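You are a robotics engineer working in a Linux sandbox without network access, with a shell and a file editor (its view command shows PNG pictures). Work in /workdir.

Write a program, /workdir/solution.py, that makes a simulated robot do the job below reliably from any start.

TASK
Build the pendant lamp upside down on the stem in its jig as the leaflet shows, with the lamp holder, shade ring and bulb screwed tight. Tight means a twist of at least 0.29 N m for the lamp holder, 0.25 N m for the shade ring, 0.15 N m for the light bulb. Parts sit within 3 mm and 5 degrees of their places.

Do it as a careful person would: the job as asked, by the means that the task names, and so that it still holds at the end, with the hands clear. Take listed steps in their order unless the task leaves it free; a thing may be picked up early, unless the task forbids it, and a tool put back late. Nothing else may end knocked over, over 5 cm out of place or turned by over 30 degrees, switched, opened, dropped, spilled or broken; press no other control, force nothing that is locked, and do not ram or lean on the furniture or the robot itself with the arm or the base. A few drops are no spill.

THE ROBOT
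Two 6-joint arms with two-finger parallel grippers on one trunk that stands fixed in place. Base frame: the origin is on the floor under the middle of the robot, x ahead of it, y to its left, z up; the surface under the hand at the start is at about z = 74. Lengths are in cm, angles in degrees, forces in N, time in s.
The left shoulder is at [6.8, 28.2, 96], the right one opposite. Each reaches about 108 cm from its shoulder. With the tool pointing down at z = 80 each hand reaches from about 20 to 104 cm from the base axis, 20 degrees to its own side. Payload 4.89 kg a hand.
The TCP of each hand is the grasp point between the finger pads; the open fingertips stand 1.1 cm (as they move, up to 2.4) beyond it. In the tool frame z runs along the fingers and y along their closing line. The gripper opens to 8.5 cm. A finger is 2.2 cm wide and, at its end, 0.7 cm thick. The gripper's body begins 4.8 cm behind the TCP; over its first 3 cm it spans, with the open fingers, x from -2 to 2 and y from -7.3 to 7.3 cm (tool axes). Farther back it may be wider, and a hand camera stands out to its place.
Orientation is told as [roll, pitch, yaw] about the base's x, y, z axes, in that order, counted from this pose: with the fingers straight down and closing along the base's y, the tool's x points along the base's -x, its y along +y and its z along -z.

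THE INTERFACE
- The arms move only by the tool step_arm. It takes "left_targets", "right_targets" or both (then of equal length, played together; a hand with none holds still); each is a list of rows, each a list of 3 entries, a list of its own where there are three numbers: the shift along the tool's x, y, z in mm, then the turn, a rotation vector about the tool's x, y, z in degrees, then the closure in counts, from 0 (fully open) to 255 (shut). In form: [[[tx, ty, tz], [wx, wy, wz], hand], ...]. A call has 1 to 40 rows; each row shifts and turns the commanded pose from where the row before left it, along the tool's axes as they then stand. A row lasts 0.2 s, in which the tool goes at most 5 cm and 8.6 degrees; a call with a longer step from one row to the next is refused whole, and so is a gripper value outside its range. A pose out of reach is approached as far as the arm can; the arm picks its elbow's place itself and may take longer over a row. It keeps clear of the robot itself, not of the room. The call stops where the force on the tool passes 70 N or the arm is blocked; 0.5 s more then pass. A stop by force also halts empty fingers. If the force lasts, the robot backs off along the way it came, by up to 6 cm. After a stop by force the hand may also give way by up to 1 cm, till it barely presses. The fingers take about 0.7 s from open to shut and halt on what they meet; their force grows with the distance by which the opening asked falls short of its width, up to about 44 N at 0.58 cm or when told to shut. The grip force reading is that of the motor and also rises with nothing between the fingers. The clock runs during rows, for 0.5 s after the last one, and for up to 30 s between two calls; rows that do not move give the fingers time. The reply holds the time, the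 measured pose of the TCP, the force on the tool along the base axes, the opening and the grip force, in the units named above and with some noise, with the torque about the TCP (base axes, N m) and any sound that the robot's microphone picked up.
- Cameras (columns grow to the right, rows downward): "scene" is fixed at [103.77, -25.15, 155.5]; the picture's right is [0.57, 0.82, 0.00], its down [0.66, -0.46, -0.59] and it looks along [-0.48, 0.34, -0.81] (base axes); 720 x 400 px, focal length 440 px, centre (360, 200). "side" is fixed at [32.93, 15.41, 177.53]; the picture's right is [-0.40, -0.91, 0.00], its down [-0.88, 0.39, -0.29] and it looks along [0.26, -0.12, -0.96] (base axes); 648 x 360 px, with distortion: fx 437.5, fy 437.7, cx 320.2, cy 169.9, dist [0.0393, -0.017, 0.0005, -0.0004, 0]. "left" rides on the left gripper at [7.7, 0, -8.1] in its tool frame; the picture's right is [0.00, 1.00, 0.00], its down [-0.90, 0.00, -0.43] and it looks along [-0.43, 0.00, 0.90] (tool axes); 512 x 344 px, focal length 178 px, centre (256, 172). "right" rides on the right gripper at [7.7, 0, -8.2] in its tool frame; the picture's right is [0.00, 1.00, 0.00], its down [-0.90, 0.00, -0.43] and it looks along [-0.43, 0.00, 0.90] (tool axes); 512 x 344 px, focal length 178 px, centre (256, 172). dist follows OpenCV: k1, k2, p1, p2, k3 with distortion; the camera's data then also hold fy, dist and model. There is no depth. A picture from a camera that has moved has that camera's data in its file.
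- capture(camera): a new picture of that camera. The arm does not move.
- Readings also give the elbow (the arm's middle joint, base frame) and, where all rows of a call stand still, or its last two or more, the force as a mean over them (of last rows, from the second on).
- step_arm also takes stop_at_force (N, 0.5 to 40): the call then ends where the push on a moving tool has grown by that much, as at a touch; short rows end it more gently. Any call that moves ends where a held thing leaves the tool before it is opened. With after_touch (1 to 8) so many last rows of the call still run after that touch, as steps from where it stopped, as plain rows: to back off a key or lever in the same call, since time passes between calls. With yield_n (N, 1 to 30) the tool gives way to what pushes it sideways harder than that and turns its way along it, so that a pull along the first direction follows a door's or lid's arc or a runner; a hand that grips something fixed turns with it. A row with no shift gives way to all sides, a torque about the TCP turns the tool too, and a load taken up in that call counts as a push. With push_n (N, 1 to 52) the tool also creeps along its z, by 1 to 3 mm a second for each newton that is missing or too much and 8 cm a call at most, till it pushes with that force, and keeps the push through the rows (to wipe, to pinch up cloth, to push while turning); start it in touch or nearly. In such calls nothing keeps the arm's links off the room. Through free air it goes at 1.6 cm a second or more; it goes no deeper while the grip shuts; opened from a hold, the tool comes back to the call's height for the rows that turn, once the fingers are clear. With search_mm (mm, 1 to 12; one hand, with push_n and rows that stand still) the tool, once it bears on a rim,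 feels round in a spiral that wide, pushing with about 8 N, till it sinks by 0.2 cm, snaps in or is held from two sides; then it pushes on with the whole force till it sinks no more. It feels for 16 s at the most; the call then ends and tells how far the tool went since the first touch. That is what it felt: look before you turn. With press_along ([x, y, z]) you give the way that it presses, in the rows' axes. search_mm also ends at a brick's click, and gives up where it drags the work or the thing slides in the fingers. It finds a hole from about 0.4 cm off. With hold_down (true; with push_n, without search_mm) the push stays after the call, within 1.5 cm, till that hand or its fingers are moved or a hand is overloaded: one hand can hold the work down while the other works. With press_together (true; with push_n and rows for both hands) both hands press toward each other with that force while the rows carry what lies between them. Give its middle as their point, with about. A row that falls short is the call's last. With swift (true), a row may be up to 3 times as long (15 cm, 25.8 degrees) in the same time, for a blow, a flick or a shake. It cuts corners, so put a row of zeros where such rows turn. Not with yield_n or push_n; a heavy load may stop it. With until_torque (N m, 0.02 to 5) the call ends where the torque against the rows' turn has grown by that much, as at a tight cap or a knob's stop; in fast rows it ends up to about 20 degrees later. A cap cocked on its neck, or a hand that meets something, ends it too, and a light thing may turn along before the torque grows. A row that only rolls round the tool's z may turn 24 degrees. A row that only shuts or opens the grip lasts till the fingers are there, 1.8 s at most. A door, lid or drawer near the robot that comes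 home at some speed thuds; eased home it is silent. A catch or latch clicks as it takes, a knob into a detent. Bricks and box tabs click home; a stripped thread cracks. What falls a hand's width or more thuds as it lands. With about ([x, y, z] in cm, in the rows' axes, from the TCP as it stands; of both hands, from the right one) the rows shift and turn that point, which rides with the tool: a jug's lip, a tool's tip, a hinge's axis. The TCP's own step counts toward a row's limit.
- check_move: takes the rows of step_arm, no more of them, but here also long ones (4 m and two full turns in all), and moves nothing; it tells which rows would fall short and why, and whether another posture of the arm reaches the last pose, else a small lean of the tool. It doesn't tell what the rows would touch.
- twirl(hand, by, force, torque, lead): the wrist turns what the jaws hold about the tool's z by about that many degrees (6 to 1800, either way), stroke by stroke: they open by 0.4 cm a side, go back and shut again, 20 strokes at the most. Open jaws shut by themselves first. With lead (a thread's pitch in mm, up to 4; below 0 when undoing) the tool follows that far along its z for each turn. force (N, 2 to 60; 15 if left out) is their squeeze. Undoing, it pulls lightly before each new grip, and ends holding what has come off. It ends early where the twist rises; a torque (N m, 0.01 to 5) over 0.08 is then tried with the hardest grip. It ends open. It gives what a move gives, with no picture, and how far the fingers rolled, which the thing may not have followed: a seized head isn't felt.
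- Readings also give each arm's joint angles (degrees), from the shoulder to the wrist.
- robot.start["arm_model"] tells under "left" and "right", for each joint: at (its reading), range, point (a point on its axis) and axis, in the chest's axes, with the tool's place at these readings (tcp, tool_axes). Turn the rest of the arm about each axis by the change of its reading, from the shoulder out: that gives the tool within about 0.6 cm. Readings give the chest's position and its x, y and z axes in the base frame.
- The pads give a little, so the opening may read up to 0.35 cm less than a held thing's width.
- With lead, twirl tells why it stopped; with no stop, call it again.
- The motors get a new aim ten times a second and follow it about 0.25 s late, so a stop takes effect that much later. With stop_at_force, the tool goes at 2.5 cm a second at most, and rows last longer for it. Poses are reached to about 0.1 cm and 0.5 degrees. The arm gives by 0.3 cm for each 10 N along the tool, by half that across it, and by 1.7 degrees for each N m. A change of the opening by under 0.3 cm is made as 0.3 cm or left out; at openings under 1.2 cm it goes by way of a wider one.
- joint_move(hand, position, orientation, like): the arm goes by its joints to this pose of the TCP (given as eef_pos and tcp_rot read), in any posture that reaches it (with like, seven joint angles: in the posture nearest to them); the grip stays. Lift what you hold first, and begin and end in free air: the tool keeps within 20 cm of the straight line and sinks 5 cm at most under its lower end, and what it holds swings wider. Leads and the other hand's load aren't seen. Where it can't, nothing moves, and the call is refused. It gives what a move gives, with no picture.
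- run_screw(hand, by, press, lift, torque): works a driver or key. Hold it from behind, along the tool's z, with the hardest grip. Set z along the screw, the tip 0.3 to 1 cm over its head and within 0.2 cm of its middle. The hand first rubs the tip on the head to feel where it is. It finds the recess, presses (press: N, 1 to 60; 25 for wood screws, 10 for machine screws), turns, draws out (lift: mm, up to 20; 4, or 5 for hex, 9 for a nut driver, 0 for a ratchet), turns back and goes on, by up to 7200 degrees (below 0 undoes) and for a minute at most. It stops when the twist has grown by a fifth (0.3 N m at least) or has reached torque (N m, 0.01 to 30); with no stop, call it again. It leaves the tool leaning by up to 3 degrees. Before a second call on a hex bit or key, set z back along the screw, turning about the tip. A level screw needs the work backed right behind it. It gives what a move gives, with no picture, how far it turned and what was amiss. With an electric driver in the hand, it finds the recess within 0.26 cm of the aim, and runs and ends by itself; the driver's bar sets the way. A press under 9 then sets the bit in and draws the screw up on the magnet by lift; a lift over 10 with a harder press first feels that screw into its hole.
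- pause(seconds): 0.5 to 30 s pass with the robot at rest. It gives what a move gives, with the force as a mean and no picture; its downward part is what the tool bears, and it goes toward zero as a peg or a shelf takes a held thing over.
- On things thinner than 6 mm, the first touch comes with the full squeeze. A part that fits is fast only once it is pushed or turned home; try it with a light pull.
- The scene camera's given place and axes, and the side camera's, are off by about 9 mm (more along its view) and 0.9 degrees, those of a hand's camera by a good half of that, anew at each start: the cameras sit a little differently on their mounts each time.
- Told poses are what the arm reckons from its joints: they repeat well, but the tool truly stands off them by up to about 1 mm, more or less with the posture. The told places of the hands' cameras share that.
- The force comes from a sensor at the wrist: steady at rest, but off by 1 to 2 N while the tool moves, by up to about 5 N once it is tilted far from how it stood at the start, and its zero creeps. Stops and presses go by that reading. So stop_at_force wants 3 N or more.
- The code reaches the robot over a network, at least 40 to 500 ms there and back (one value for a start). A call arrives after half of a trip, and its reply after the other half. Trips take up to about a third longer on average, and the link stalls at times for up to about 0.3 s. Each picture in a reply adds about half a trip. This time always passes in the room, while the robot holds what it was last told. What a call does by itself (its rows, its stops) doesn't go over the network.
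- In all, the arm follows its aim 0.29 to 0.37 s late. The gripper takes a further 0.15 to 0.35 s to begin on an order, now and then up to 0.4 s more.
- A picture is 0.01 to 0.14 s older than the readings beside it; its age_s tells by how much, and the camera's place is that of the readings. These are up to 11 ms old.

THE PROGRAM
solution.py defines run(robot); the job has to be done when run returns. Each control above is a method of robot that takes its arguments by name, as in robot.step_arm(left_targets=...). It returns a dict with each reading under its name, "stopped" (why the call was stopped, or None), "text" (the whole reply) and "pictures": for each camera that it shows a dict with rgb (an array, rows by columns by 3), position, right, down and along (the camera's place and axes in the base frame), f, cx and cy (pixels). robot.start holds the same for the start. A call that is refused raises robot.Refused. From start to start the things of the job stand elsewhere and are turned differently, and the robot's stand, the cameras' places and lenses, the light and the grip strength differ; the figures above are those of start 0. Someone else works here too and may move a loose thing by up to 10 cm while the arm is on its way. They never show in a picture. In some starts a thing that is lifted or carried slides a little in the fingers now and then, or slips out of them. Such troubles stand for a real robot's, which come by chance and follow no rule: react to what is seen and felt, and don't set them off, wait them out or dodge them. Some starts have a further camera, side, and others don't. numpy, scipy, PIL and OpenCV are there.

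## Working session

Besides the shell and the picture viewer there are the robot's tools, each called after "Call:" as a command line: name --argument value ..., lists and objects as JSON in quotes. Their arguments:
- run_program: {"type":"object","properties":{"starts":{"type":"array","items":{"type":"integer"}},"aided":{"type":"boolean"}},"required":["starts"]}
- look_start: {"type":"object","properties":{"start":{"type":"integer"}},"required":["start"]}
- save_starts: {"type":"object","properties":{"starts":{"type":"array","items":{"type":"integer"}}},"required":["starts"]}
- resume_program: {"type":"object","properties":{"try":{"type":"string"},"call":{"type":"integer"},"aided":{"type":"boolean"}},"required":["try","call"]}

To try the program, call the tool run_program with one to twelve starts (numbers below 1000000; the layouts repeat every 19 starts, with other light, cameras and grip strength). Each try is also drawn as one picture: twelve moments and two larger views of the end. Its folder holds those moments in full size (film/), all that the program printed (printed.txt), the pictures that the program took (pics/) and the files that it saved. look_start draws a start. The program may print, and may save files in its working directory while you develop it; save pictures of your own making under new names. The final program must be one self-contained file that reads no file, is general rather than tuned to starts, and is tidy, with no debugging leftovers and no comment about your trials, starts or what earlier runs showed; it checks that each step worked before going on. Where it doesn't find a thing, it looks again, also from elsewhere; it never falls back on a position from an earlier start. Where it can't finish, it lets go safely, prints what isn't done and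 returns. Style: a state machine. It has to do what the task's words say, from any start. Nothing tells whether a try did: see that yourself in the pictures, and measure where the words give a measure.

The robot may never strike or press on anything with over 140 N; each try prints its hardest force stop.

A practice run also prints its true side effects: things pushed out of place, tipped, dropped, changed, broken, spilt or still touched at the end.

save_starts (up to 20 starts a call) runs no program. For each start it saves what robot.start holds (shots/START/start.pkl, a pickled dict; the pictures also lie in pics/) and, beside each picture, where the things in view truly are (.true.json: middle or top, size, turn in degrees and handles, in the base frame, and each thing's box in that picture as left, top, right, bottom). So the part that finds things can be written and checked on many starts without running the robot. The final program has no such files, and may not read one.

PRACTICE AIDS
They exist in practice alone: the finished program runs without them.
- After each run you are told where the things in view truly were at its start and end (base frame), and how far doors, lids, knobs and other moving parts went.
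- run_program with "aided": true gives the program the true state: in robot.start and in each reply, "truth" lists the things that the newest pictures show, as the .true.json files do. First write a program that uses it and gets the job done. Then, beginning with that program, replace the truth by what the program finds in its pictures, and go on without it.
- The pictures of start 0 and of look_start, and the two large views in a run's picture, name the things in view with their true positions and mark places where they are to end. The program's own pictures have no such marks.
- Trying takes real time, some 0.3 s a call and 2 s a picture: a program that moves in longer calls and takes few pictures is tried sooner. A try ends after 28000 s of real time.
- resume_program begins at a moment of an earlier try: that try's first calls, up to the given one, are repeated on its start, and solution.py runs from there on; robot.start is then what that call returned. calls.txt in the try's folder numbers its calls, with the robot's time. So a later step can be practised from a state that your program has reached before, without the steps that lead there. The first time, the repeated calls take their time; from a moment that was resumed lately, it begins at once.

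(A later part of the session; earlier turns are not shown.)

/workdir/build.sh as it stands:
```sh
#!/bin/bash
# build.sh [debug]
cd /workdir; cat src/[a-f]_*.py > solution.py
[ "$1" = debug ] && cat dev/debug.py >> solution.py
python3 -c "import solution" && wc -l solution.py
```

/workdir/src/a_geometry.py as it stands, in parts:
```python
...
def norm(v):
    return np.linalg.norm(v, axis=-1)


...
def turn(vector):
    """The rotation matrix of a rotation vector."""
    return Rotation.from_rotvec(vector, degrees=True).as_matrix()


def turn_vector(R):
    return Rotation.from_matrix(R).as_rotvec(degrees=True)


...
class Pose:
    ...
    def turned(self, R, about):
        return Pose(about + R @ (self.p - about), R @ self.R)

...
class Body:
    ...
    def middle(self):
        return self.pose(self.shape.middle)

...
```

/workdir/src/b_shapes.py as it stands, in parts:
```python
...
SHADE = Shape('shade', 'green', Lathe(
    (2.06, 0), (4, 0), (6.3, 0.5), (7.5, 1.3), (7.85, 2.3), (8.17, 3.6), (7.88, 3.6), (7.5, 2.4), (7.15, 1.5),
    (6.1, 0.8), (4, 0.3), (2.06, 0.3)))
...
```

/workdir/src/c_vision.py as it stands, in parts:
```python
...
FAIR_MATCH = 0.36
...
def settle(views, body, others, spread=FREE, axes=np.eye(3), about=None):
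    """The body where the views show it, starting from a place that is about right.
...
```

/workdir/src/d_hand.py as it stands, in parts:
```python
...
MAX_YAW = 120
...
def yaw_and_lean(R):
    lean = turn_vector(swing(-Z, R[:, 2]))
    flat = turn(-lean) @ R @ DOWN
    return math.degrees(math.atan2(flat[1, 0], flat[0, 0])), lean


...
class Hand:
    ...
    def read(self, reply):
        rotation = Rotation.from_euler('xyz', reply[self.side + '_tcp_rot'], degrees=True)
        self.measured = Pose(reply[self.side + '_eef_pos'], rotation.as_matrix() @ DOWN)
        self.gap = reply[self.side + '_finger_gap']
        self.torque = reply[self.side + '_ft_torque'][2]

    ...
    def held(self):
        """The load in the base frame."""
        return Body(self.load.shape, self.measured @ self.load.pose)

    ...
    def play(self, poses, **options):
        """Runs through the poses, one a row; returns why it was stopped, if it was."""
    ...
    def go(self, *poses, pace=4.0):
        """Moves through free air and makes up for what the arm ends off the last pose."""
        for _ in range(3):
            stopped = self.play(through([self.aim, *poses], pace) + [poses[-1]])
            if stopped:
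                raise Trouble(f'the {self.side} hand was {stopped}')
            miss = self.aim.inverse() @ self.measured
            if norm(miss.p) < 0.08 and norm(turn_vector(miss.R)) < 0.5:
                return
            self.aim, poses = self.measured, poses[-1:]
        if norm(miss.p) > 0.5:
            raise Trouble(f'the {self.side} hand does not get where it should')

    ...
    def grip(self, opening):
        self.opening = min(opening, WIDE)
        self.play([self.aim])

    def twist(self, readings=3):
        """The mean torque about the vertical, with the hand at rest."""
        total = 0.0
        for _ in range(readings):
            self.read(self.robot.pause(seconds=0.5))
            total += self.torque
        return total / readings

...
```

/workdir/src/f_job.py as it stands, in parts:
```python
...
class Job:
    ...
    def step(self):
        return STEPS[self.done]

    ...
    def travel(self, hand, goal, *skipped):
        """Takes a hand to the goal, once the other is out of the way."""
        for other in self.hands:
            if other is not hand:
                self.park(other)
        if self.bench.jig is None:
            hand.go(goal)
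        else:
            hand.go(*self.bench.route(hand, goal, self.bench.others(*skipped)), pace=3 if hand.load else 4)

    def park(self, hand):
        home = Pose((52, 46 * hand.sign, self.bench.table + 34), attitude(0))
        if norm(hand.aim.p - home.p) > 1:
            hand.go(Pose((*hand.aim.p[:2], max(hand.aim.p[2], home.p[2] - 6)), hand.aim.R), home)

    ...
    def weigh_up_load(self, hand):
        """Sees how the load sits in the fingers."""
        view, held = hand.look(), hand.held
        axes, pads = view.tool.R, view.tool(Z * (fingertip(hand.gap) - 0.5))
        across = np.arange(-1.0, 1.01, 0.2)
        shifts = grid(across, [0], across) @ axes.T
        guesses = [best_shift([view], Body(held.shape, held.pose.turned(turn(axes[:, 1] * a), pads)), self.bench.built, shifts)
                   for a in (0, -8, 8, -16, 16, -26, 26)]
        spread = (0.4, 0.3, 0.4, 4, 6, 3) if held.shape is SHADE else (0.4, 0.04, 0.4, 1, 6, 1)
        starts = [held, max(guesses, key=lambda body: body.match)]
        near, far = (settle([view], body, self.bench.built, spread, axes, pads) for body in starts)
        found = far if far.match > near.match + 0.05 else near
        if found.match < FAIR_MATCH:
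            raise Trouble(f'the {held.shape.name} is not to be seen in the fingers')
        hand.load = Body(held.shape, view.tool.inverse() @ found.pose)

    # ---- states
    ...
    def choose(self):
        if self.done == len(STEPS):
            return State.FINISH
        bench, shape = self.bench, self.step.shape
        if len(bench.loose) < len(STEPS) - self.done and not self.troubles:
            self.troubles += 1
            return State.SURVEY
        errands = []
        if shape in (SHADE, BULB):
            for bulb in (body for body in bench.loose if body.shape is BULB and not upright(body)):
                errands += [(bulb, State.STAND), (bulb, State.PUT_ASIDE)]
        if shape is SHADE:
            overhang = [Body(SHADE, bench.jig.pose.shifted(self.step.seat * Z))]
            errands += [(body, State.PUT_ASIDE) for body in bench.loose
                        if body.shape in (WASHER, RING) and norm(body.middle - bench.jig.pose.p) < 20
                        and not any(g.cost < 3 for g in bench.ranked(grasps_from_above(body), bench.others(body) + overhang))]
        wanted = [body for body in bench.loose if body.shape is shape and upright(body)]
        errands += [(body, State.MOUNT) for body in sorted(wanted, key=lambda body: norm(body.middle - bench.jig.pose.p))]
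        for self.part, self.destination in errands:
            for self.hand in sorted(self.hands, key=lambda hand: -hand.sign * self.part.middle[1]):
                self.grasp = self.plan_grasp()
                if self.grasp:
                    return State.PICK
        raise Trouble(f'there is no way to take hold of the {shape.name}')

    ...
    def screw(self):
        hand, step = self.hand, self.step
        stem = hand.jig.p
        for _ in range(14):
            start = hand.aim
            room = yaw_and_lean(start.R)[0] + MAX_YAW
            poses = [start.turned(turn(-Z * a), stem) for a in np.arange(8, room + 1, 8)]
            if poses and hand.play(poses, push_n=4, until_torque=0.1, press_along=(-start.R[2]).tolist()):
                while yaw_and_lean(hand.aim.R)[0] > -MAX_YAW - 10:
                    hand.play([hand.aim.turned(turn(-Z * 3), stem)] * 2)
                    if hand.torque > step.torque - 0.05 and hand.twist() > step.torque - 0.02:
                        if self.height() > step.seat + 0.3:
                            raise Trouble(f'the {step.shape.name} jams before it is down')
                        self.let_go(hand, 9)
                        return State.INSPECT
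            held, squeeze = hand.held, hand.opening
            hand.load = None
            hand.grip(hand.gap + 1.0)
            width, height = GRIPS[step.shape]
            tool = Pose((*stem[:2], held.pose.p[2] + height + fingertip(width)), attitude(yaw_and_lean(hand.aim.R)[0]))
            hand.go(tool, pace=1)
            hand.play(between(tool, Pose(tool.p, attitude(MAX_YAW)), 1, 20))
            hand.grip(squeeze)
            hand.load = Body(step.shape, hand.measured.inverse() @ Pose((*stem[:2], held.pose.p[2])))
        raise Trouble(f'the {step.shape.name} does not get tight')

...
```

```bash
cd /workdir; python3 - <<'E'
import re
p='src/d_hand.py'; s=open(p).read()
s=s.replace("""            if norm(miss.p) < 0.08 and norm(turn_vector(miss.R)) < 0.5:""","""            if norm(miss.p) < 0.17 and norm(turn_vector(miss.R)) < 0.9:""")
open(p,'w').write(s)
p='src/f_job.py'; s=open(p).read()
s=s.replace("""        spread = (0.4, 0.3, 0.4, 4, 6, 3) if held.shape is SHADE else (0.4, 0.04, 0.4, 1, 6, 1)
        starts = [held, max(guesses, key=lambda body: body.match)]
        near, far = (settle([view], body, self.bench.built, spread, axes, pads) for body in starts)
        found = far if far.match > near.match + 0.05 else near
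        if found.match < FAIR_MATCH:
""","""        spread = (0.4, 0.3, 0.4, 4, 6, 3) if held.shape is SHADE else (0.4, 0.04, 0.4, 1, 6, 1)
        still = settle([view], held, self.bench.built, spread if held.shape is SHADE else (0.01,) * 3 + (0.05,) * 3, axes, pads)
        starts = [held, max(guesses, key=lambda body: body.match)]
        near, far = (settle([view], body, self.bench.built, spread, axes, pads) for body in starts)
        slid = far if far.match > near.match + 0.08 else near
        found = slid if slid.match > still.match + 0.1 else still
        if found.match < 0.2:
""")
s=s.replace("""            for self.hand in sorted(self.hands, key=lambda hand: -hand.sign * self.part.middle[1]):
""","""            for self.hand in sorted(self.hands, key=lambda hand: -hand.sign * self.part.middle[1]):
                self.make_way(self.hand)
""")
s=s.replace("""        for other in self.hands:
            if other is not hand:
                self.park(other)
        if self.bench.jig is None:""","""        self.make_way(hand)
        if self.bench.jig is None:""")
s=s.replace("""    def park(self, hand):""","""    def make_way(self, hand):
        for other in self.hands:
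            if other is not hand:
                self.park(other)

    def park(self, hand):""")
s=s.replace("""                while yaw_and_lean(hand.aim.R)[0] > -MAX_YAW - 10:
                    hand.play([hand.aim.turned(turn(-Z * 3), stem)] * 2)
                    if hand.torque > step.torque - 0.05 and hand.twist() > step.torque - 0.02:
""","""                while yaw_and_lean(hand.aim.R)[0] > -MAX_YAW - 10:
                    before = hand.torque
                    hand.play([hand.aim.turned(turn(-Z * 2), stem)] * 2)
                    if hand.torque > step.torque and before > 0.7 * step.torque or hand.torque > 1.5 * step.torque:
""")
s=s.replace("""            hand.grip(hand.gap + 1.0)
            width""","""            hand.grip(hand.gap + 1.0)
            hand.aim = hand.measured
            width""")
open(p,'w').write(s)
E
./build.sh debug
```

```text
1216 solution.py
```

Call:
run_program --starts '[38,39,40,41,42,43,44,45,46,47,48,49]' --aided true

```text
start 38: the program ran to its end; ended at 859 s after 391 calls; force stops 0; side effects: none; picture: runs/018_start38/film.png
truly, at the start (base frame, cm): brass spacer middle [71.5, -2.9, 74.9], turned -50.0 degrees; brass cup middle [48.0, 8.7, 75.0], turned -126.0 degrees; fibre washer middle [44.9, -5.4, 74.2], turned -90.0 degrees; fibre washer middle [62.2, -17.1, 74.2], turned -97.0 degrees; glass shade middle [68.4, 25.4, 75.8], turned 113.0 degrees; lamp holder middle [48.7, 22.6, 77.0], turned -176.0 degrees; shade ring middle [72.9, -20.0, 74.7], turned 126.0 degrees; light bulb middle [52.3, -7.3, 75.9], turned 115.0 degrees
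truly, at the end (base frame, cm): brass spacer middle [61.9, 5.0, 79.5], turned -50.0 degrees; brass cup middle [62.0, 5.0, 81.4], turned -126.0 degrees; fibre washer middle [62.0, 5.0, 83.3], turned -101.0 degrees; fibre washer middle [62.0, 4.9, 84.0], turned -109.0 degrees; glass shade middle [62.0, 4.9, 85.3], turned 98.0 degrees; lamp holder middle [62.0, 5.0, 83.7], turned -55.0 degrees; shade ring middle [62.0, 5.0, 84.9], turned -140.0 degrees; light bulb middle [62.0, 5.0, 88.6], turned -87.0 degrees
8/16  
   #372 821s r n30 {'push_n': 4, 'until_torque': 0.1} [62.0, 5.01, 91.41] [0.1, 0.1, -119.9] F[-0.1, 0.3, 3.7] T[-0.05, -0.01, 0.02] g4.48/16  
   #373 823s r n1  [62.0, 5.01, 91.41] [0.1, 0.2, -119.9] F[-0.2, 0.6, -0.7] T[-0.06, -0.06, -0.01] g5.53/0  
   #374 824s r n2  [61.99, 5.01, 91.21] [-0.1, -0.3, -119.9] F[-0.6, 0.4, -0.7] T[-0.06, -0.09, 0.02] g5.53/0  
   #375 826s r n2  [62.02, 4.99, 91.44] [-0.3, 0.4, -119.9] F[-0.2, 0.6, -0.3] T[-0.08, -0.07, -0.02] g5.53/0  
   #376 829s r n12  [61.98, 4.99, 91.42] [0.0, -0.3, 120.0] F[-0.8, 0.6, -0.4] T[-0.07, -0.12, 0.0] g5.53/0  
   #377 832s r n1  [62.02, 5.01, 91.45] [0.0, -0.3, 119.8] F[-0.6, 0.6, -0.7] T[-0.06, -0.13, 0.0] g4.45/16  
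   #378 836s r n30 {'push_n': 4, 'until_torque': 0.1} [62.03, 5.02, 91.31] [0.1, -0.2, 6.0] F[-0.4, 1.3, -0.2] T[-0.13, -0.04, -0.11] g4.45/16 STOP 
   #379 838s r n2  [62.03, 5.02, 91.31] [0.1, -0.2, 4.3] F[-0.4, 0.4, -0.2] T[-0.08, -0.09, 0.14] g4.45/16  
   #380 839s r n2  [62.03, 5.02, 91.31] [0.1, -0.2, 2.6] F[-0.6, 0.4, -0.4] T[-0.08, -0.12, 0.15] g4.45/16  
   #381 841s r n2  [62.03, 5.02, 91.31] [0.1, -0.2, 0.7] F[-0.1, 0.6, -0.5] T[-0.07, -0.04, 0.17] g4.45/16  
   #382 842s r n2  [62.03, 5.02, 91.31] [0.1, -0.2, -1.5] F[-0.2, 0.4, -0.1] T[-0.05, -0.06, 0.19] g4.45/16  
   #383 844s r n2  [62.03, 5.02, 91.3] [0.1, -0.2, -3.4] F[0.0, 0.6, -0.3] T[-0.09, -0.05, 0.2] g4.45/16  
   #384 845s r n2  [62.03, 5.02, 91.3] [0.1, -0.2, -5.2] F[-0.5, 0.3, -0.6] T[-0.05, -0.1, 0.22] g4.45/16  
   #385 847s r n2  [62.03, 5.02, 91.3] [0.1, -0.2, -7.5] F[-0.3, -0.2, -0.7] T[0.0, -0.07, 0.26] g4.45/16  
   #386 848s r n1  [62.03, 5.02, 91.3] [0.1, -0.2, -7.5] F[-0.3, -0.1, -0.5] T[0.01, -0.08, -0.01] g5.72/0  
   #387 851s r n7  [62.01, 5.0, 100.33] [0.1, -0.2, -7.5] F[0.0, 0.1, -0.7] T[0.02, -0.01, 0.0] g5.72/0  
   cpu 0.2
== inspect (call 387, 851s, step 7)
   #388 853s r n1  [62.01, 5.0, 100.32] [0.1, -0.2, -7.5] F[-0.1, 0.1, -0.9] T[0.0, -0.02, 0.0] g8.51/0  
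   LOOK 59
      settle1 bulb mid [61.99  5.   88.69] axis [-0.  0.  1.] tilt 0.2 m0.51 moved [-0.02  0.01  0.1 ]  ERR [-0.01  0.    0.09] truetilt 0
The bulb is in its place.
   cpu 0.1
== choose (call 389, 853s, step 8)
   cpu 0.0
== finish (call 389, 853s, step 8)
   #390 858s r n16  [52.18, -46.07, 108.05] [0.1, 0.1, 0.2] F[-0.2, 0.5, -0.7] T[-0.08, -0.01, 0.01] g8.51/0  
   #391 859s r n2  [52.05, -46.02, 107.95] [0.0, 0.1, 0.2] F[-0.2, 0.6, -0.3] T[-0.09, -0.03, 0.0] g8.51/0  
   cpu 0.0
The lamp is built.

start 39: the program ran to its end; ended at 829 s after 467 calls; force stops 0; side effects: none; picture: runs/018_start39/film.png
truly, at the start (base frame, cm): brass spacer middle [71.9, -10.5, 74.9], turned 73.0 degrees; brass cup middle [74.8, 3.3, 75.0], turned -166.0 degrees; fibre washer middle [47.4, -16.8, 74.2], turned -80.0 degrees; fibre washer middle [45.0, -32.2, 74.2], turned -90.0 degrees; glass shade middle [66.3, 29.8, 75.8], turned -8.0 degrees; lamp holder middle [49.7, 5.1, 77.0], turned -96.0 degrees; shade ring middle [70.1, -25.3, 74.7], turned 131.0 degrees; light bulb middle [60.8, -39.8, 75.9], turned 54.0 degrees; safety goggles middle [97.1, -53.9, 77.7], turned -65.0 degrees; pendant leaflet middle [90.9, 3.6, 87.3], turned -93.0 degrees
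truly, at the end (base frame, cm): brass spacer middle [62.0, -5.0, 79.5], turned 68.0 degrees; brass cup middle [62.1, -5.0, 81.4], turned -165.0 degrees; fibre washer middle [62.1, -5.0, 83.3], turned -89.0 degrees; fibre washer middle [62.0, -5.0, 84.0], turned -101.0 degrees; glass shade middle [62.1, -5.1, 85.3], turned -14.0 degrees; lamp holder middle [62.0, -5.0, 83.7], turned 20.0 degrees; shade ring middle [62.0, -5.0, 84.9], turned -130.0 degrees; light bulb middle [60.8, -39.8, 75.9], turned 54.0 degrees
02, 0.28, -0.01] g8.51/0  
   cpu 0.0
== survey (call 451, 802s, step 7)
   #452 803s r n4  [52.07, -46.09, 108.02] [-0.1, 0.1, -0.1] F[0.8, 0.0, 0.8] T[-0.02, 0.15, -0.02] g8.51/0  
   #453 805s l n7  [62.0, 36.06, 108.07] [0.0, 0.1, 0.2] F[-0.2, 0.0, 0.4] T[-0.01, -0.01, 0.0] g8.51/0  
   #454 806s l n1  [61.98, 36.08, 108.08] [-0.1, 0.1, 0.2] F[-0.1, 0.0, 0.3] T[0.0, 0.0, 0.0] g8.51/0  
   LOOK 82
   #456 809s l n9  [61.98, 12.0, 108.03] [0.0, 0.1, 0.2] F[0.0, -0.1, 0.4] T[0.01, 0.02, 0.01] g8.51/0  
   #457 810s l n1  [61.98, 12.02, 108.03] [-0.1, 0.1, 0.2] F[-0.4, 0.3, 0.3] T[-0.03, -0.03, 0.02] g8.51/0  
   LOOK 83
   #459 813s l n11  [51.91, 46.05, 108.06] [-0.1, 0.0, 0.2] F[-0.1, 0.1, 0.1] T[0.02, 0.0, 0.01] g8.51/0  
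   #460 816s r n7  [62.06, -36.07, 107.98] [-0.1, 0.1, -0.1] F[1.3, 0.5, -0.4] T[-0.1, 0.21, -0.02] g8.51/0  
   #461 816s r n1  [62.05, -36.09, 107.98] [-0.1, 0.0, -0.1] F[1.0, 0.5, -0.4] T[-0.12, 0.17, -0.02] g8.51/0  
   LOOK 84
   #463 819s r n9  [62.01, -12.04, 107.96] [-0.1, 0.0, -0.1] F[1.8, 0.0, -0.3] T[-0.02, 0.3, -0.04] g8.51/0  
   #464 820s r n1  [62.01, -12.07, 107.97] [-0.1, 0.0, -0.1] F[2.0, -0.4, -0.3] T[0.03, 0.32, -0.03] g8.51/0  
   LOOK 85
   jig left [61.99 -4.98 74.03] mount [-0.07  0.07 -0.39]
   jig right [62.03 -5.   74.02] mount [ 0.3  -0.33  0.2 ]
   found jig mid [62.01 -4.99 77.8 ] axis [ 0. -0.  1.] tilt 0.0 m1.00
   found bulb stand mid [ 62.46 -35.05  74.9 ] axis [0. 0. 1.] tilt 0.0 m0.79
   found rails mid [ 51.4  -28.58  74.43] axis [ 0. -0.  1.] tilt 0.0 m0.76
   found bulb mid [ 60.79 -39.8   75.97] axis [-0.96 -0.22  0.18] tilt 79.7 m0.69
   found spacer mid [62.06 -5.   79.52] axis [0. 0. 1.] tilt 0.0 m1.00
   found cup mid [61.99 -4.98 81.43] axis [0. 0. 1.] tilt 0.0 m1.00
   found lamp holder mid [61.99 -4.98 83.73] axis [0. 0. 1.] tilt 0.0 m1.00
   found washer mid [62.05 -5.   83.27] axis [0. 0. 1.] tilt 0.0 m1.00
   found shade mid [61.99 -4.98 85.28] axis [0. 0. 1.] tilt 0.0 m1.00
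   found washer mid [62.05 -5.   84.  ] axis [0. 0. 1.] tilt 0.0 m1.00
   found shade ring mid [62.05 -5.   84.95] axis [0. 0. 1.] tilt 0.0 m1.00
   cpu 4.5
== choose (call 465, 820s, step 7)
   #466 828s r n11  [52.01, -46.18, 108.01] [-0.1, 0.0, -0.1] F[1.5, 1.2, -0.2] T[-0.21, 0.27, 0.0] g8.51/0  
   #467 829s r n2  [52.1, -45.92, 108.0] [-0.1, 0.1, -0.1] F[1.0, -0.3, 0.3] T[0.02, 0.18, -0.02] g8.51/0  
choose: there is no way to take hold of the bulb
== finish (call 467, 829s, step 7)
   cpu 0.0
Not done: bulb

start 40: the program ran to its end; ended at 456 s after 256 calls; force stops 0; side effects: pd bulb is still touched; picture: runs/018_start40/film.png
truly, at the start (base frame, cm): brass spacer middle [67.5, -7.2, 74.9], turned 71.0 degrees; brass cup middle [44.7, 31.7, 75.0], turned 86.0 degrees; fibre washer middle [61.1, -16.0, 74.2], turned -91.0 degrees; fibre washer middle [51.5, -22.1, 75.0], turned -96.0 degrees; glass shade middle [64.8, 24.1, 75.8], turned 163.0 degrees; lamp holder middle [56.4, 45.3, 77.0], turned 152.0 degrees; shade ring middle [48.0, 6.3, 74.7], turned -86.0 degrees; light bulb middle [71.2, -19.0, 75.9], turned 120.0 degrees
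truly, at the end (base frame, cm): brass spacer middle [62.1, 5.0, 79.5], turned 69.0 degrees; brass cup middle [62.0, 4.9, 81.4], turned 86.0 degrees; fibre washer middle [62.0, 5.0, 83.3], turned -91.0 degrees; fibre washer middle [51.5, -22.1, 75.0], turned -96.0 degrees; glass shade middle [64.8, 24.1, 75.8], turned 163.0 degrees; lamp holder middle [62.0, 5.0, 83.7], turned -80.0 degrees; shade ring middle [48.0, 6.3, 74.7], turned -86.0 degrees; light bulb middle [50.9, -45.9, 105.8], turned 180.0 degrees
92/0  
   #243 418s r n1  [72.44, -21.0, 76.99] [-0.2, 45.3, -58.0] F[0.2, 1.4, 1.0] T[-0.21, -0.08, 0.07] g4.49/16  
   #244 420s r n5  [72.42, -21.0, 79.44] [-0.2, 45.3, -58.0] F[1.0, 0.2, -0.1] T[-0.01, 0.07, 0.05] g4.49/16  
   LOOK 48
      settle1 bulb mid [ 71.22 -19.08  78.46] axis [ 0.53 -0.83  0.18] tilt 79.7 m0.56 moved [0.   0.01 0.  ]  ERR [ 0.02 -0.08  0.06] truetilt 80
      settle1 bulb mid [ 71.21 -19.04  78.42] axis [ 0.52 -0.84  0.17] tilt 80.0 m0.58 moved [-0.    0.05 -0.04]  ERR [ 0.01 -0.04  0.02] truetilt 80
      settle1 bulb mid [ 70.98 -18.68  77.74] axis [ 0.52 -0.84  0.17] tilt 80.3 m0.68 moved [-0.    0.04  0.27]  ERR [-0.22  0.32 -0.66] truetilt 80
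   LOAD [0.71 0.02 3.14] [-0.57 -0.01 -0.82]  ERR [-0.22  0.32 -0.66] truetilt 80
   cpu 0.4
== stand (call 245, 420s, step 4)
   #247 425s r n20  [61.14, -24.93, 85.06] [-0.7, -34.7, 1.8] F[0.8, 0.0, -0.7] T[-0.02, 0.03, 0.0] g4.40/19  
   LOOK 49
      settle1 bulb mid [ 62.34 -24.91  82.08] axis [ 0. -0.  1.] tilt 0.2 m0.04 moved [0. 0. 0.]  ERR [ 0.54 -0.11 -0.42] truetilt 5
      settle1 bulb mid [ 62.35 -24.78  82.18] axis [-0.01 -0.04  1.  ] tilt 2.6 m0.28 moved [0.01 0.13 0.1 ]  ERR [ 0.55  0.02 -0.32] truetilt 5
      settle1 bulb mid [ 62.68 -24.9   82.53] axis [0.14 0.   0.99] tilt 7.9 m0.24 moved [0.07 0.   0.12]  ERR [ 0.88 -0.1   0.03] truetilt 5
   LOAD [0.64 0.14 3.06] [-0.56 -0.05 -0.83]  ERR [ 0.55  0.01 -0.32] truetilt 5
   #250 427s r n2  [61.14, -24.9, 85.05] [-3.3, -33.8, 3.2] F[1.2, -0.3, -1.6] T[0.02, 0.0, 0.01] g4.40/19  
   #251 432s r n27 {'stop_at_force': 4} [61.17, -24.9, 82.21] [-3.3, -33.8, 3.2] F[1.1, -0.4, -0.5] T[0.02, -0.04, 0.03] g4.40/20 STOP 
   #252 449s r n3 {'push_n': 5, 'search_mm': 4} [60.99, -25.04, 82.15] [-3.6, -34.2, 3.4] F[2.4, -3.0, 5.1] T[-0.07, -0.1, 0.05] g4.35/19  the right tool went since the first touch: [-0.18, -0.13, -0.04]
stand: the bulb does not go into its stand
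== recover (call 252, 449s, step 4)
   #253 450s l n3  [51.99, 46.03, 113.06] [0.0, -0.2, -0.2] F[0.9, -1.0, 0.0] T[0.14, 0.12, -0.02] g8.52/0  
   cpu 0.0
== finish (call 253, 450s, step 4)
   #254 452s l n4  [51.99, 46.06, 108.06] [0.0, -0.2, -0.2] F[0.7, -1.0, 0.9] T[0.15, 0.11, 0.01] g8.52/0  
   #255 455s r n12  [52.1, -45.95, 107.88] [0.2, 0.3, 0.1] F[-0.1, 0.4, -0.7] T[-0.06, 0.01, 0.02] g4.35/18  
   #256 456s r n2  [52.04, -46.03, 108.04] [-0.2, 0.0, 0.1] F[0.7, 1.2, -0.4] T[-0.14, 0.09, 0.0] g4.35/19  
   cpu 0.0
Not done: shade, washer, shade ring, bulb

start 41: the program ran to its end; ended at 3256 s after 2279 calls; force stops 0; side effects: none; picture: runs/018_start41/film.png
truly, at the start (base frame, cm): brass spacer middle [73.6, -14.0, 74.9], turned -161.0 degrees; brass cup middle [65.3, 18.2, 75.0], turned -28.0 degrees; fibre washer middle [53.2, -16.7, 74.2], turned -109.0 degrees; fibre washer middle [61.3, -26.8, 74.2], turned -85.0 degrees; glass shade middle [64.1, 42.6, 75.8], turned -163.0 degrees; lamp holder middle [57.0, 8.0, 77.0], turned 73.0 degrees; shade ring middle [49.7, -45.8, 74.7], turned -1.0 degrees; light bulb middle [48.1, -6.7, 75.9], turned 165.0 degrees; pendant leaflet middle [92.9, 5.7, 87.3], turned -77.0 degrees
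truly, at the end (base frame, cm): brass spacer middle [62.0, -5.0, 79.5], turned -159.0 degrees; fibre washer middle [62.0, -5.0, 83.3], turned -116.0 degrees; fibre washer middle [61.9, -5.0, 84.0], turned -93.0 degrees; glass shade middle [62.0, -5.1, 85.3], turned -169.0 degrees; lamp holder middle [62.0, -5.0, 83.7], turned -174.0 degrees; shade ring middle [62.0, -5.0, 84.9], turned 95.0 degrees; light bulb middle [59.8, -8.5, 86.0], turned -120.0 degrees
0.3] F[-0.8, 0.2, 1.5] T[-0.07, -0.09, -0.01] g8.49/0  
   #2252 3204s r n7  [52.08, -36.07, 107.97] [0.2, -0.1, 25.1] F[1.1, -1.9, -1.4] T[0.26, 0.13, -0.02] g8.53/0  
   #2253 3205s r n1  [52.08, -36.08, 107.97] [0.2, -0.1, 25.1] F[0.7, -2.0, -1.5] T[0.28, 0.08, -0.02] g8.53/0  
   LOOK 140
   #2255 3208s r n9  [51.99, -12.0, 108.01] [0.2, -0.2, 25.1] F[0.7, -1.9, -1.6] T[0.27, 0.07, -0.01] g8.53/0  
   #2256 3209s r n1  [51.99, -12.02, 108.01] [0.2, -0.2, 25.1] F[1.0, -2.2, -1.6] T[0.31, 0.12, -0.01] g8.53/0  
   LOOK 141
   #2258 3212s r n11  [51.98, -46.05, 107.99] [0.2, 0.1, 0.0] F[0.7, -1.4, -1.5] T[0.2, 0.09, 0.01] g8.53/0  
   #2259 3214s l n7  [51.96, 35.96, 108.04] [-0.1, 0.2, -25.0] F[-0.5, 1.2, 0.9] T[-0.23, -0.03, -0.04] g8.49/0  
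   #2260 3216s l n1  [51.96, 35.97, 108.04] [-0.1, 0.2, -25.0] F[-0.4, 1.2, 0.8] T[-0.23, -0.02, -0.03] g8.49/0  
   LOOK 142
   #2262 3218s l n9  [52.02, 11.9, 108.08] [-0.1, 0.2, -25.0] F[-0.3, 1.0, 1.1] T[-0.19, -0.03, -0.03] g8.49/0  
   #2263 3219s l n1  [52.03, 11.92, 108.08] [-0.1, 0.2, -25.0] F[-0.3, 0.9, 1.1] T[-0.17, -0.03, -0.03] g8.49/0  
   LOOK 143
   #2265 3230s l n11  [51.96, 45.97, 108.09] [-0.1, 0.1, 0.2] F[-0.5, 0.6, 1.1] T[-0.13, -0.05, -0.03] g8.49/0  
   #2266 3233s r n9  [70.03, -35.97, 107.98] [0.1, -0.1, -25.0] F[0.6, -1.8, -1.7] T[0.25, 0.08, 0.0] g8.53/0  
   #2267 3234s r n1  [70.03, -35.97, 107.96] [0.1, -0.1, -25.0] F[0.9, -1.8, -1.4] T[0.25, 0.11, 0.0] g8.53/0  
   LOOK 144
   #2269 3237s r n9  [69.95, -11.97, 108.0] [0.1, -0.1, -24.9] F[1.0, -1.7, -2.3] T[0.24, 0.12, -0.01] g8.53/0  
   #2270 3238s r n1  [69.95, -11.99, 108.01] [0.1, -0.1, -24.9] F[1.1, -1.5, -2.2] T[0.21, 0.12, -0.01] g8.53/0  
   LOOK 145
   #2272 3241s r n12  [52.02, -46.04, 107.92] [0.2, 0.2, 0.0] F[1.1, -1.4, -1.9] T[0.21, 0.13, -0.02] g8.53/0  
   #2273 3244s l n9  [69.98, 35.95, 108.08] [0.1, 0.1, 25.2] F[-0.5, 1.2, 0.7] T[-0.22, -0.05, -0.04] g8.49/0  
   #2274 3245s l n1  [69.97, 35.97, 108.1] [0.0, 0.1, 25.2] F[-0.4, 1.3, 0.8] T[-0.24, -0.03, -0.04] g8.49/0  
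   LOOK 146
   #2276 3248s l n9  [70.11, 11.94, 107.98] [0.1, 0.1, 25.2] F[-1.0, 1.3, 0.9] T[-0.21, -0.13, -0.01] g8.49/0  
   #2277 3249s l n1  [70.11, 11.96, 107.99] [0.0, 0.1, 25.2] F[-1.1, 1.2, 1.0] T[-0.21, -0.14, -0.02] g8.49/0  
   LOOK 147
survey: the bulb is not to be found
== finish (call 2278, 3249s, step 7)
   #2279 3256s l n12  [51.92, 45.9, 108.05] [0.0, -0.2, 0.2] F[-0.3, 0.3, 1.2] T[-0.09, -0.03, 0.0] g8.49/0  
   cpu 0.0
Not done: bulb

start 42: the program ran to its end; ended at 743 s after 383 calls; force stops 0; side effects: none; picture: runs/018_start42/film.png
truly, at the start (base frame, cm): brass spacer middle [60.5, 39.5, 74.9], turned 101.0 degrees; brass cup middle [48.2, 2.8, 75.0], turned -19.0 degrees; fibre washer middle [60.8, -18.6, 74.2], turned -102.0 degrees; fibre washer middle [53.5, -29.7, 74.9], turned -94.0 degrees; glass shade middle [63.9, 21.8, 75.8], turned 59.0 degrees; lamp holder middle [46.3, 21.7, 77.0], turned 22.0 degrees; shade ring middle [45.0, -9.2, 74.7], turned 44.0 degrees; light bulb middle [70.2, -38.9, 75.9], turned 29.0 degrees; pendant leaflet middle [91.9, 13.2, 87.3], turned -92.0 degrees
truly, at the end (base frame, cm): brass spacer middle [62.0, 0.0, 79.5], turned 102.0 degrees; brass cup middle [62.0, 0.0, 79.7], turned 172.0 degrees; fibre washer middle [64.1, -10.4, 74.2], turned -100.0 degrees; fibre washer middle [53.5, -29.7, 74.9], turned -94.0 degrees; glass shade middle [63.9, 21.8, 75.8], turned 59.0 degrees; lamp holder middle [62.0, 0.0, 83.7], turned 142.0 degrees; shade ring middle [45.0, -9.2, 74.7], turned 44.0 degrees; light bulb middle [70.2, -38.9, 75.9], turned 29.0 degrees
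#371 714s r n6  [51.87, -45.93, 108.05] [0.0, -0.2, -0.4] F[0.4, 0.9, 0.0] T[-0.08, 0.07, 0.0] g8.53/0  
   #372 716s l n7  [61.98, 36.04, 107.93] [-0.1, -0.1, 0.0] F[-0.1, -0.9, 0.7] T[0.12, -0.03, -0.02] g8.53/0  
   #373 718s l n1  [61.97, 36.04, 107.94] [-0.1, -0.1, 0.0] F[-0.2, -1.3, 0.5] T[0.18, -0.03, -0.03] g8.53/0  
   LOOK 79
   #375 721s l n9  [62.01, 12.07, 108.01] [-0.1, -0.1, 0.0] F[0.3, -0.6, 0.9] T[0.09, 0.04, -0.01] g8.53/0  
   #376 722s l n1  [62.01, 12.1, 108.02] [-0.1, -0.1, 0.0] F[0.4, -0.4, 0.8] T[0.06, 0.06, -0.01] g8.53/0  
   LOOK 80
   jig left [61.99  0.02 74.  ] mount [-0.15  0.28 -0.13]
   jig right [61.93  0.1  74.01] mount [-0.25  0.47 -0.06]
   found jig mid [61.96  0.06 77.78] axis [0. 0. 1.] tilt 0.0 m1.00
   found bulb stand mid [ 62.49 -29.81  74.88] axis [ 0. -0.  1.] tilt 0.0 m0.77
   found rails mid [ 51.44 -23.38  74.4 ] axis [ 0. -0.  1.] tilt 0.0 m0.71
   found shade mid [63.82 21.85 75.81] axis [ 0. -0.  1.] tilt 0.0 m0.67
   found shade ring mid [44.93 -9.11 74.76] axis [-0. -0.  1.] tilt 0.0 m0.69
   found washer mid [ 64.09 -10.28  74.2 ] axis [0. 0. 1.] tilt 0.0 m0.89
   found washer mid [ 53.52 -29.54  74.82] axis [ 0.18 -0.04  0.98] tilt 10.5 m0.80
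   found bulb mid [ 70.26 -38.68  75.95] axis [-0.85  0.5   0.18] tilt 79.7 m0.70
   found spacer mid [62.01  0.02 79.5 ] axis [0. 0. 1.] tilt 0.0 m1.00
   found cup mid [61.99  0.02 81.4 ] axis [0. 0. 1.] tilt 0.0 m1.00
   found lamp holder mid [61.99  0.02 83.7 ] axis [0. 0. 1.] tilt 0.0 m1.00
   cpu 6.3
== choose (call 377, 722s, step 3)
   #378 732s l n11  [51.98, 46.09, 107.97] [-0.1, -0.2, 0.0] F[0.6, -1.2, 0.5] T[0.18, 0.06, -0.02] g8.53/0  
   errand right washer mid [ 64.09 -10.28  74.2 ] axis [0. 0. 1.] tilt 0.0 m0.89 State.MOUNT yaw/lean (89.99999999999999, array([0., 0., 0.])) play 2.2 cost 0.90
   cpu 0.5
== pick (call 379, 732s, step 3)
   #380 736s r n15  [64.05, -10.3, 85.02] [0.3, 0.2, 89.7] F[0.4, -0.4, -0.3] T[0.08, 0.06, 0.01] g8.53/0  
   #381 738s r n1  [64.05, -10.31, 85.03] [0.3, 0.2, 89.6] F[0.1, -0.5, -0.4] T[0.08, 0.02, 0.01] g7.72/0  
   LOOK 81
      settle1 washer mid [ 64.14 -10.29  73.95] axis [ 0.   -0.06  1.  ] tilt 3.6 m0.95 moved [ 0.04 -0.01 -0.26]  ERR [ 0.04  0.11 -0.25] truetilt 0
pick: there is no room to take the washer
== finish (call 382, 738s, step 3)
   #383 743s r n18  [51.87, -46.01, 108.11] [0.1, 0.0, -0.1] F[0.3, 0.9, -0.6] T[-0.08, 0.07, 0.0] g7.72/0  
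   cpu 0.0
Not done: washer, shade, washer, shade ring, bulb

start 43: the program ran to its end; ended at 890 s after 477 calls; force stops 0; side effects: none; picture: runs/018_start43/film.png
truly, at the start (base frame, cm): brass spacer middle [49.2, 28.7, 74.9], turned -162.0 degrees; brass cup middle [47.8, -14.5, 75.0], turned -114.0 degrees; fibre washer middle [64.4, -20.2, 74.2], turned -103.0 degrees; fibre washer middle [52.0, -37.5, 74.8], turned -85.0 degrees; glass shade middle [49.5, 7.0, 75.8], turned -49.0 degrees; lamp holder middle [71.2, 8.4, 77.0], turned 99.0 degrees; shade ring middle [44.0, -31.7, 74.7], turned -20.0 degrees; light bulb middle [72.9, -30.0, 75.9], turned 52.0 degrees
truly, at the end (base frame, cm): brass spacer middle [62.0, -5.0, 79.5], turned -158.0 degrees; brass cup middle [62.0, -5.0, 81.4], turned -111.0 degrees; fibre washer middle [62.0, -5.0, 83.3], turned -111.0 degrees; fibre washer middle [62.1, -4.9, 84.0], turned -94.0 degrees; glass shade middle [62.1, -5.1, 85.3], turned -60.0 degrees; lamp holder middle [62.0, -5.0, 83.7], turned -150.0 degrees; shade ring middle [62.0, -5.0, 84.9], turned 77.0 degrees; light bulb middle [62.0, -5.0, 88.6], turned -75.0 degrees
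.51/0  
   #458 850s r n13  [61.89, -4.94, 91.83] [-0.5, -0.1, 119.9] F[0.3, -0.3, 0.4] T[0.07, 0.04, 0.0] g5.51/0  
   #459 852s r n1  [61.89, -4.94, 91.85] [-0.4, 0.0, 119.9] F[0.8, -0.2, 1.0] T[0.01, 0.1, 0.0] g4.49/17  
   #460 860s r n30 {'push_n': 4, 'until_torque': 0.1} [61.91, -5.03, 91.57] [0.1, -0.1, -120.1] F[0.1, -3.3, 4.2] T[0.08, 0.28, 0.03] g4.49/16  
   #461 862s r n1  [61.91, -5.03, 91.57] [0.0, 0.0, -120.2] F[0.4, 0.0, 1.0] T[0.02, 0.08, -0.01] g5.51/0  
   #462 863s r n2  [62.01, -4.87, 91.45] [0.0, 0.0, -120.2] F[0.7, -0.6, 0.6] T[0.11, 0.09, -0.02] g5.51/0  
   #463 867s r n13  [61.97, -4.88, 91.41] [-0.1, -0.1, 120.2] F[0.2, -0.1, 0.4] T[0.03, 0.03, -0.01] g5.51/0  
   #464 868s r n1  [61.92, -4.91, 91.41] [-0.1, 0.0, 120.2] F[-0.1, -0.1, 0.3] T[-0.01, 0.0, -0.01] g4.46/17  
   #465 872s r n30 {'push_n': 4, 'until_torque': 0.1} [62.01, -4.96, 91.32] [-0.2, -0.3, 18.4] F[0.9, -1.3, 1.3] T[0.18, 0.0, -0.16] g4.46/16 STOP 
   #466 873s r n2  [62.02, -4.97, 91.32] [-0.2, -0.3, 16.9] F[0.3, -0.1, 0.2] T[-0.01, 0.0, 0.15] g4.46/17  
   #467 874s r n2  [62.02, -4.97, 91.32] [-0.2, -0.3, 15.1] F[-0.3, 0.0, 0.4] T[-0.03, -0.06, 0.16] g4.46/17  
   #468 876s r n2  [62.02, -4.97, 91.31] [-0.2, -0.3, 13.2] F[-0.1, -0.1, 0.3] T[-0.01, -0.04, 0.18] g4.46/17  
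   #469 877s r n2  [62.02, -4.98, 91.31] [-0.2, -0.3, 11.3] F[0.0, 0.0, 0.5] T[-0.01, -0.02, 0.21] g4.46/17  
   #470 878s r n2  [62.02, -4.98, 91.31] [-0.2, -0.3, 9.1] F[0.3, -0.2, 0.0] T[0.0, 0.02, 0.22] g4.46/17  
   #471 879s r n2  [62.02, -4.98, 91.31] [-0.2, -0.3, 7.3] F[0.4, -0.6, 0.3] T[0.05, 0.04, 0.25] g4.46/17  
   #472 881s r n1  [62.02, -4.98, 91.31] [-0.2, -0.3, 6.8] F[0.2, -0.2, 0.2] T[0.04, 0.03, -0.02] g5.68/0  
   #473 883s r n8  [61.98, -4.91, 100.36] [-0.2, -0.3, 6.8] F[0.5, -0.4, 0.0] T[0.07, 0.07, -0.02] g5.68/0  
   cpu 0.1
== inspect (call 473, 883s, step 7)
   #474 885s r n1  [61.98, -4.91, 100.35] [-0.2, -0.3, 6.8] F[0.3, -0.3, -0.1] T[0.08, 0.02, -0.02] g8.48/0  
   LOOK 78
      settle1 bulb mid [61.95 -4.98 88.77] axis [-0.  0.  1.] tilt 0.2 m0.53 moved [-0.02  0.01  0.12]  ERR [-0.05  0.02  0.17] truetilt 0
The bulb is in its place.
   cpu 0.1
== choose (call 475, 885s, step 8)
   cpu 0.0
== finish (call 475, 885s, step 8)
   #476 889s r n13  [52.26, -46.01, 108.04] [0.3, 0.1, 0.5] F[0.1, 0.0, 0.5] T[0.02, 0.03, -0.01] g8.48/0  
   #477 890s r n2  [52.08, -46.0, 108.03] [-0.3, 0.1, 0.0] F[0.4, -0.5, 0.2] T[0.1, 0.06, -0.03] g8.48/0  
   cpu 0.0
The lamp is built.

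start 44: the program ran to its end; ended at 864 s after 439 calls; force stops 0; side effects: none; picture: runs/018_start44/film.png
truly, at the start (base frame, cm): brass spacer middle [51.1, -4.9, 74.9], turned -65.0 degrees; brass cup middle [43.7, 27.3, 75.0], turned 66.0 degrees; fibre washer middle [56.4, -20.3, 74.2], turned -87.0 degrees; fibre washer middle [51.8, -27.7, 75.0], turned -88.0 degrees; glass shade middle [66.8, 33.5, 75.8], turned -70.0 degrees; lamp holder middle [47.1, 38.1, 77.0], turned 157.0 degrees; shade ring middle [73.5, 5.5, 74.7], turned -113.0 degrees; light bulb middle [58.7, 14.4, 75.9], turned -164.0 degrees
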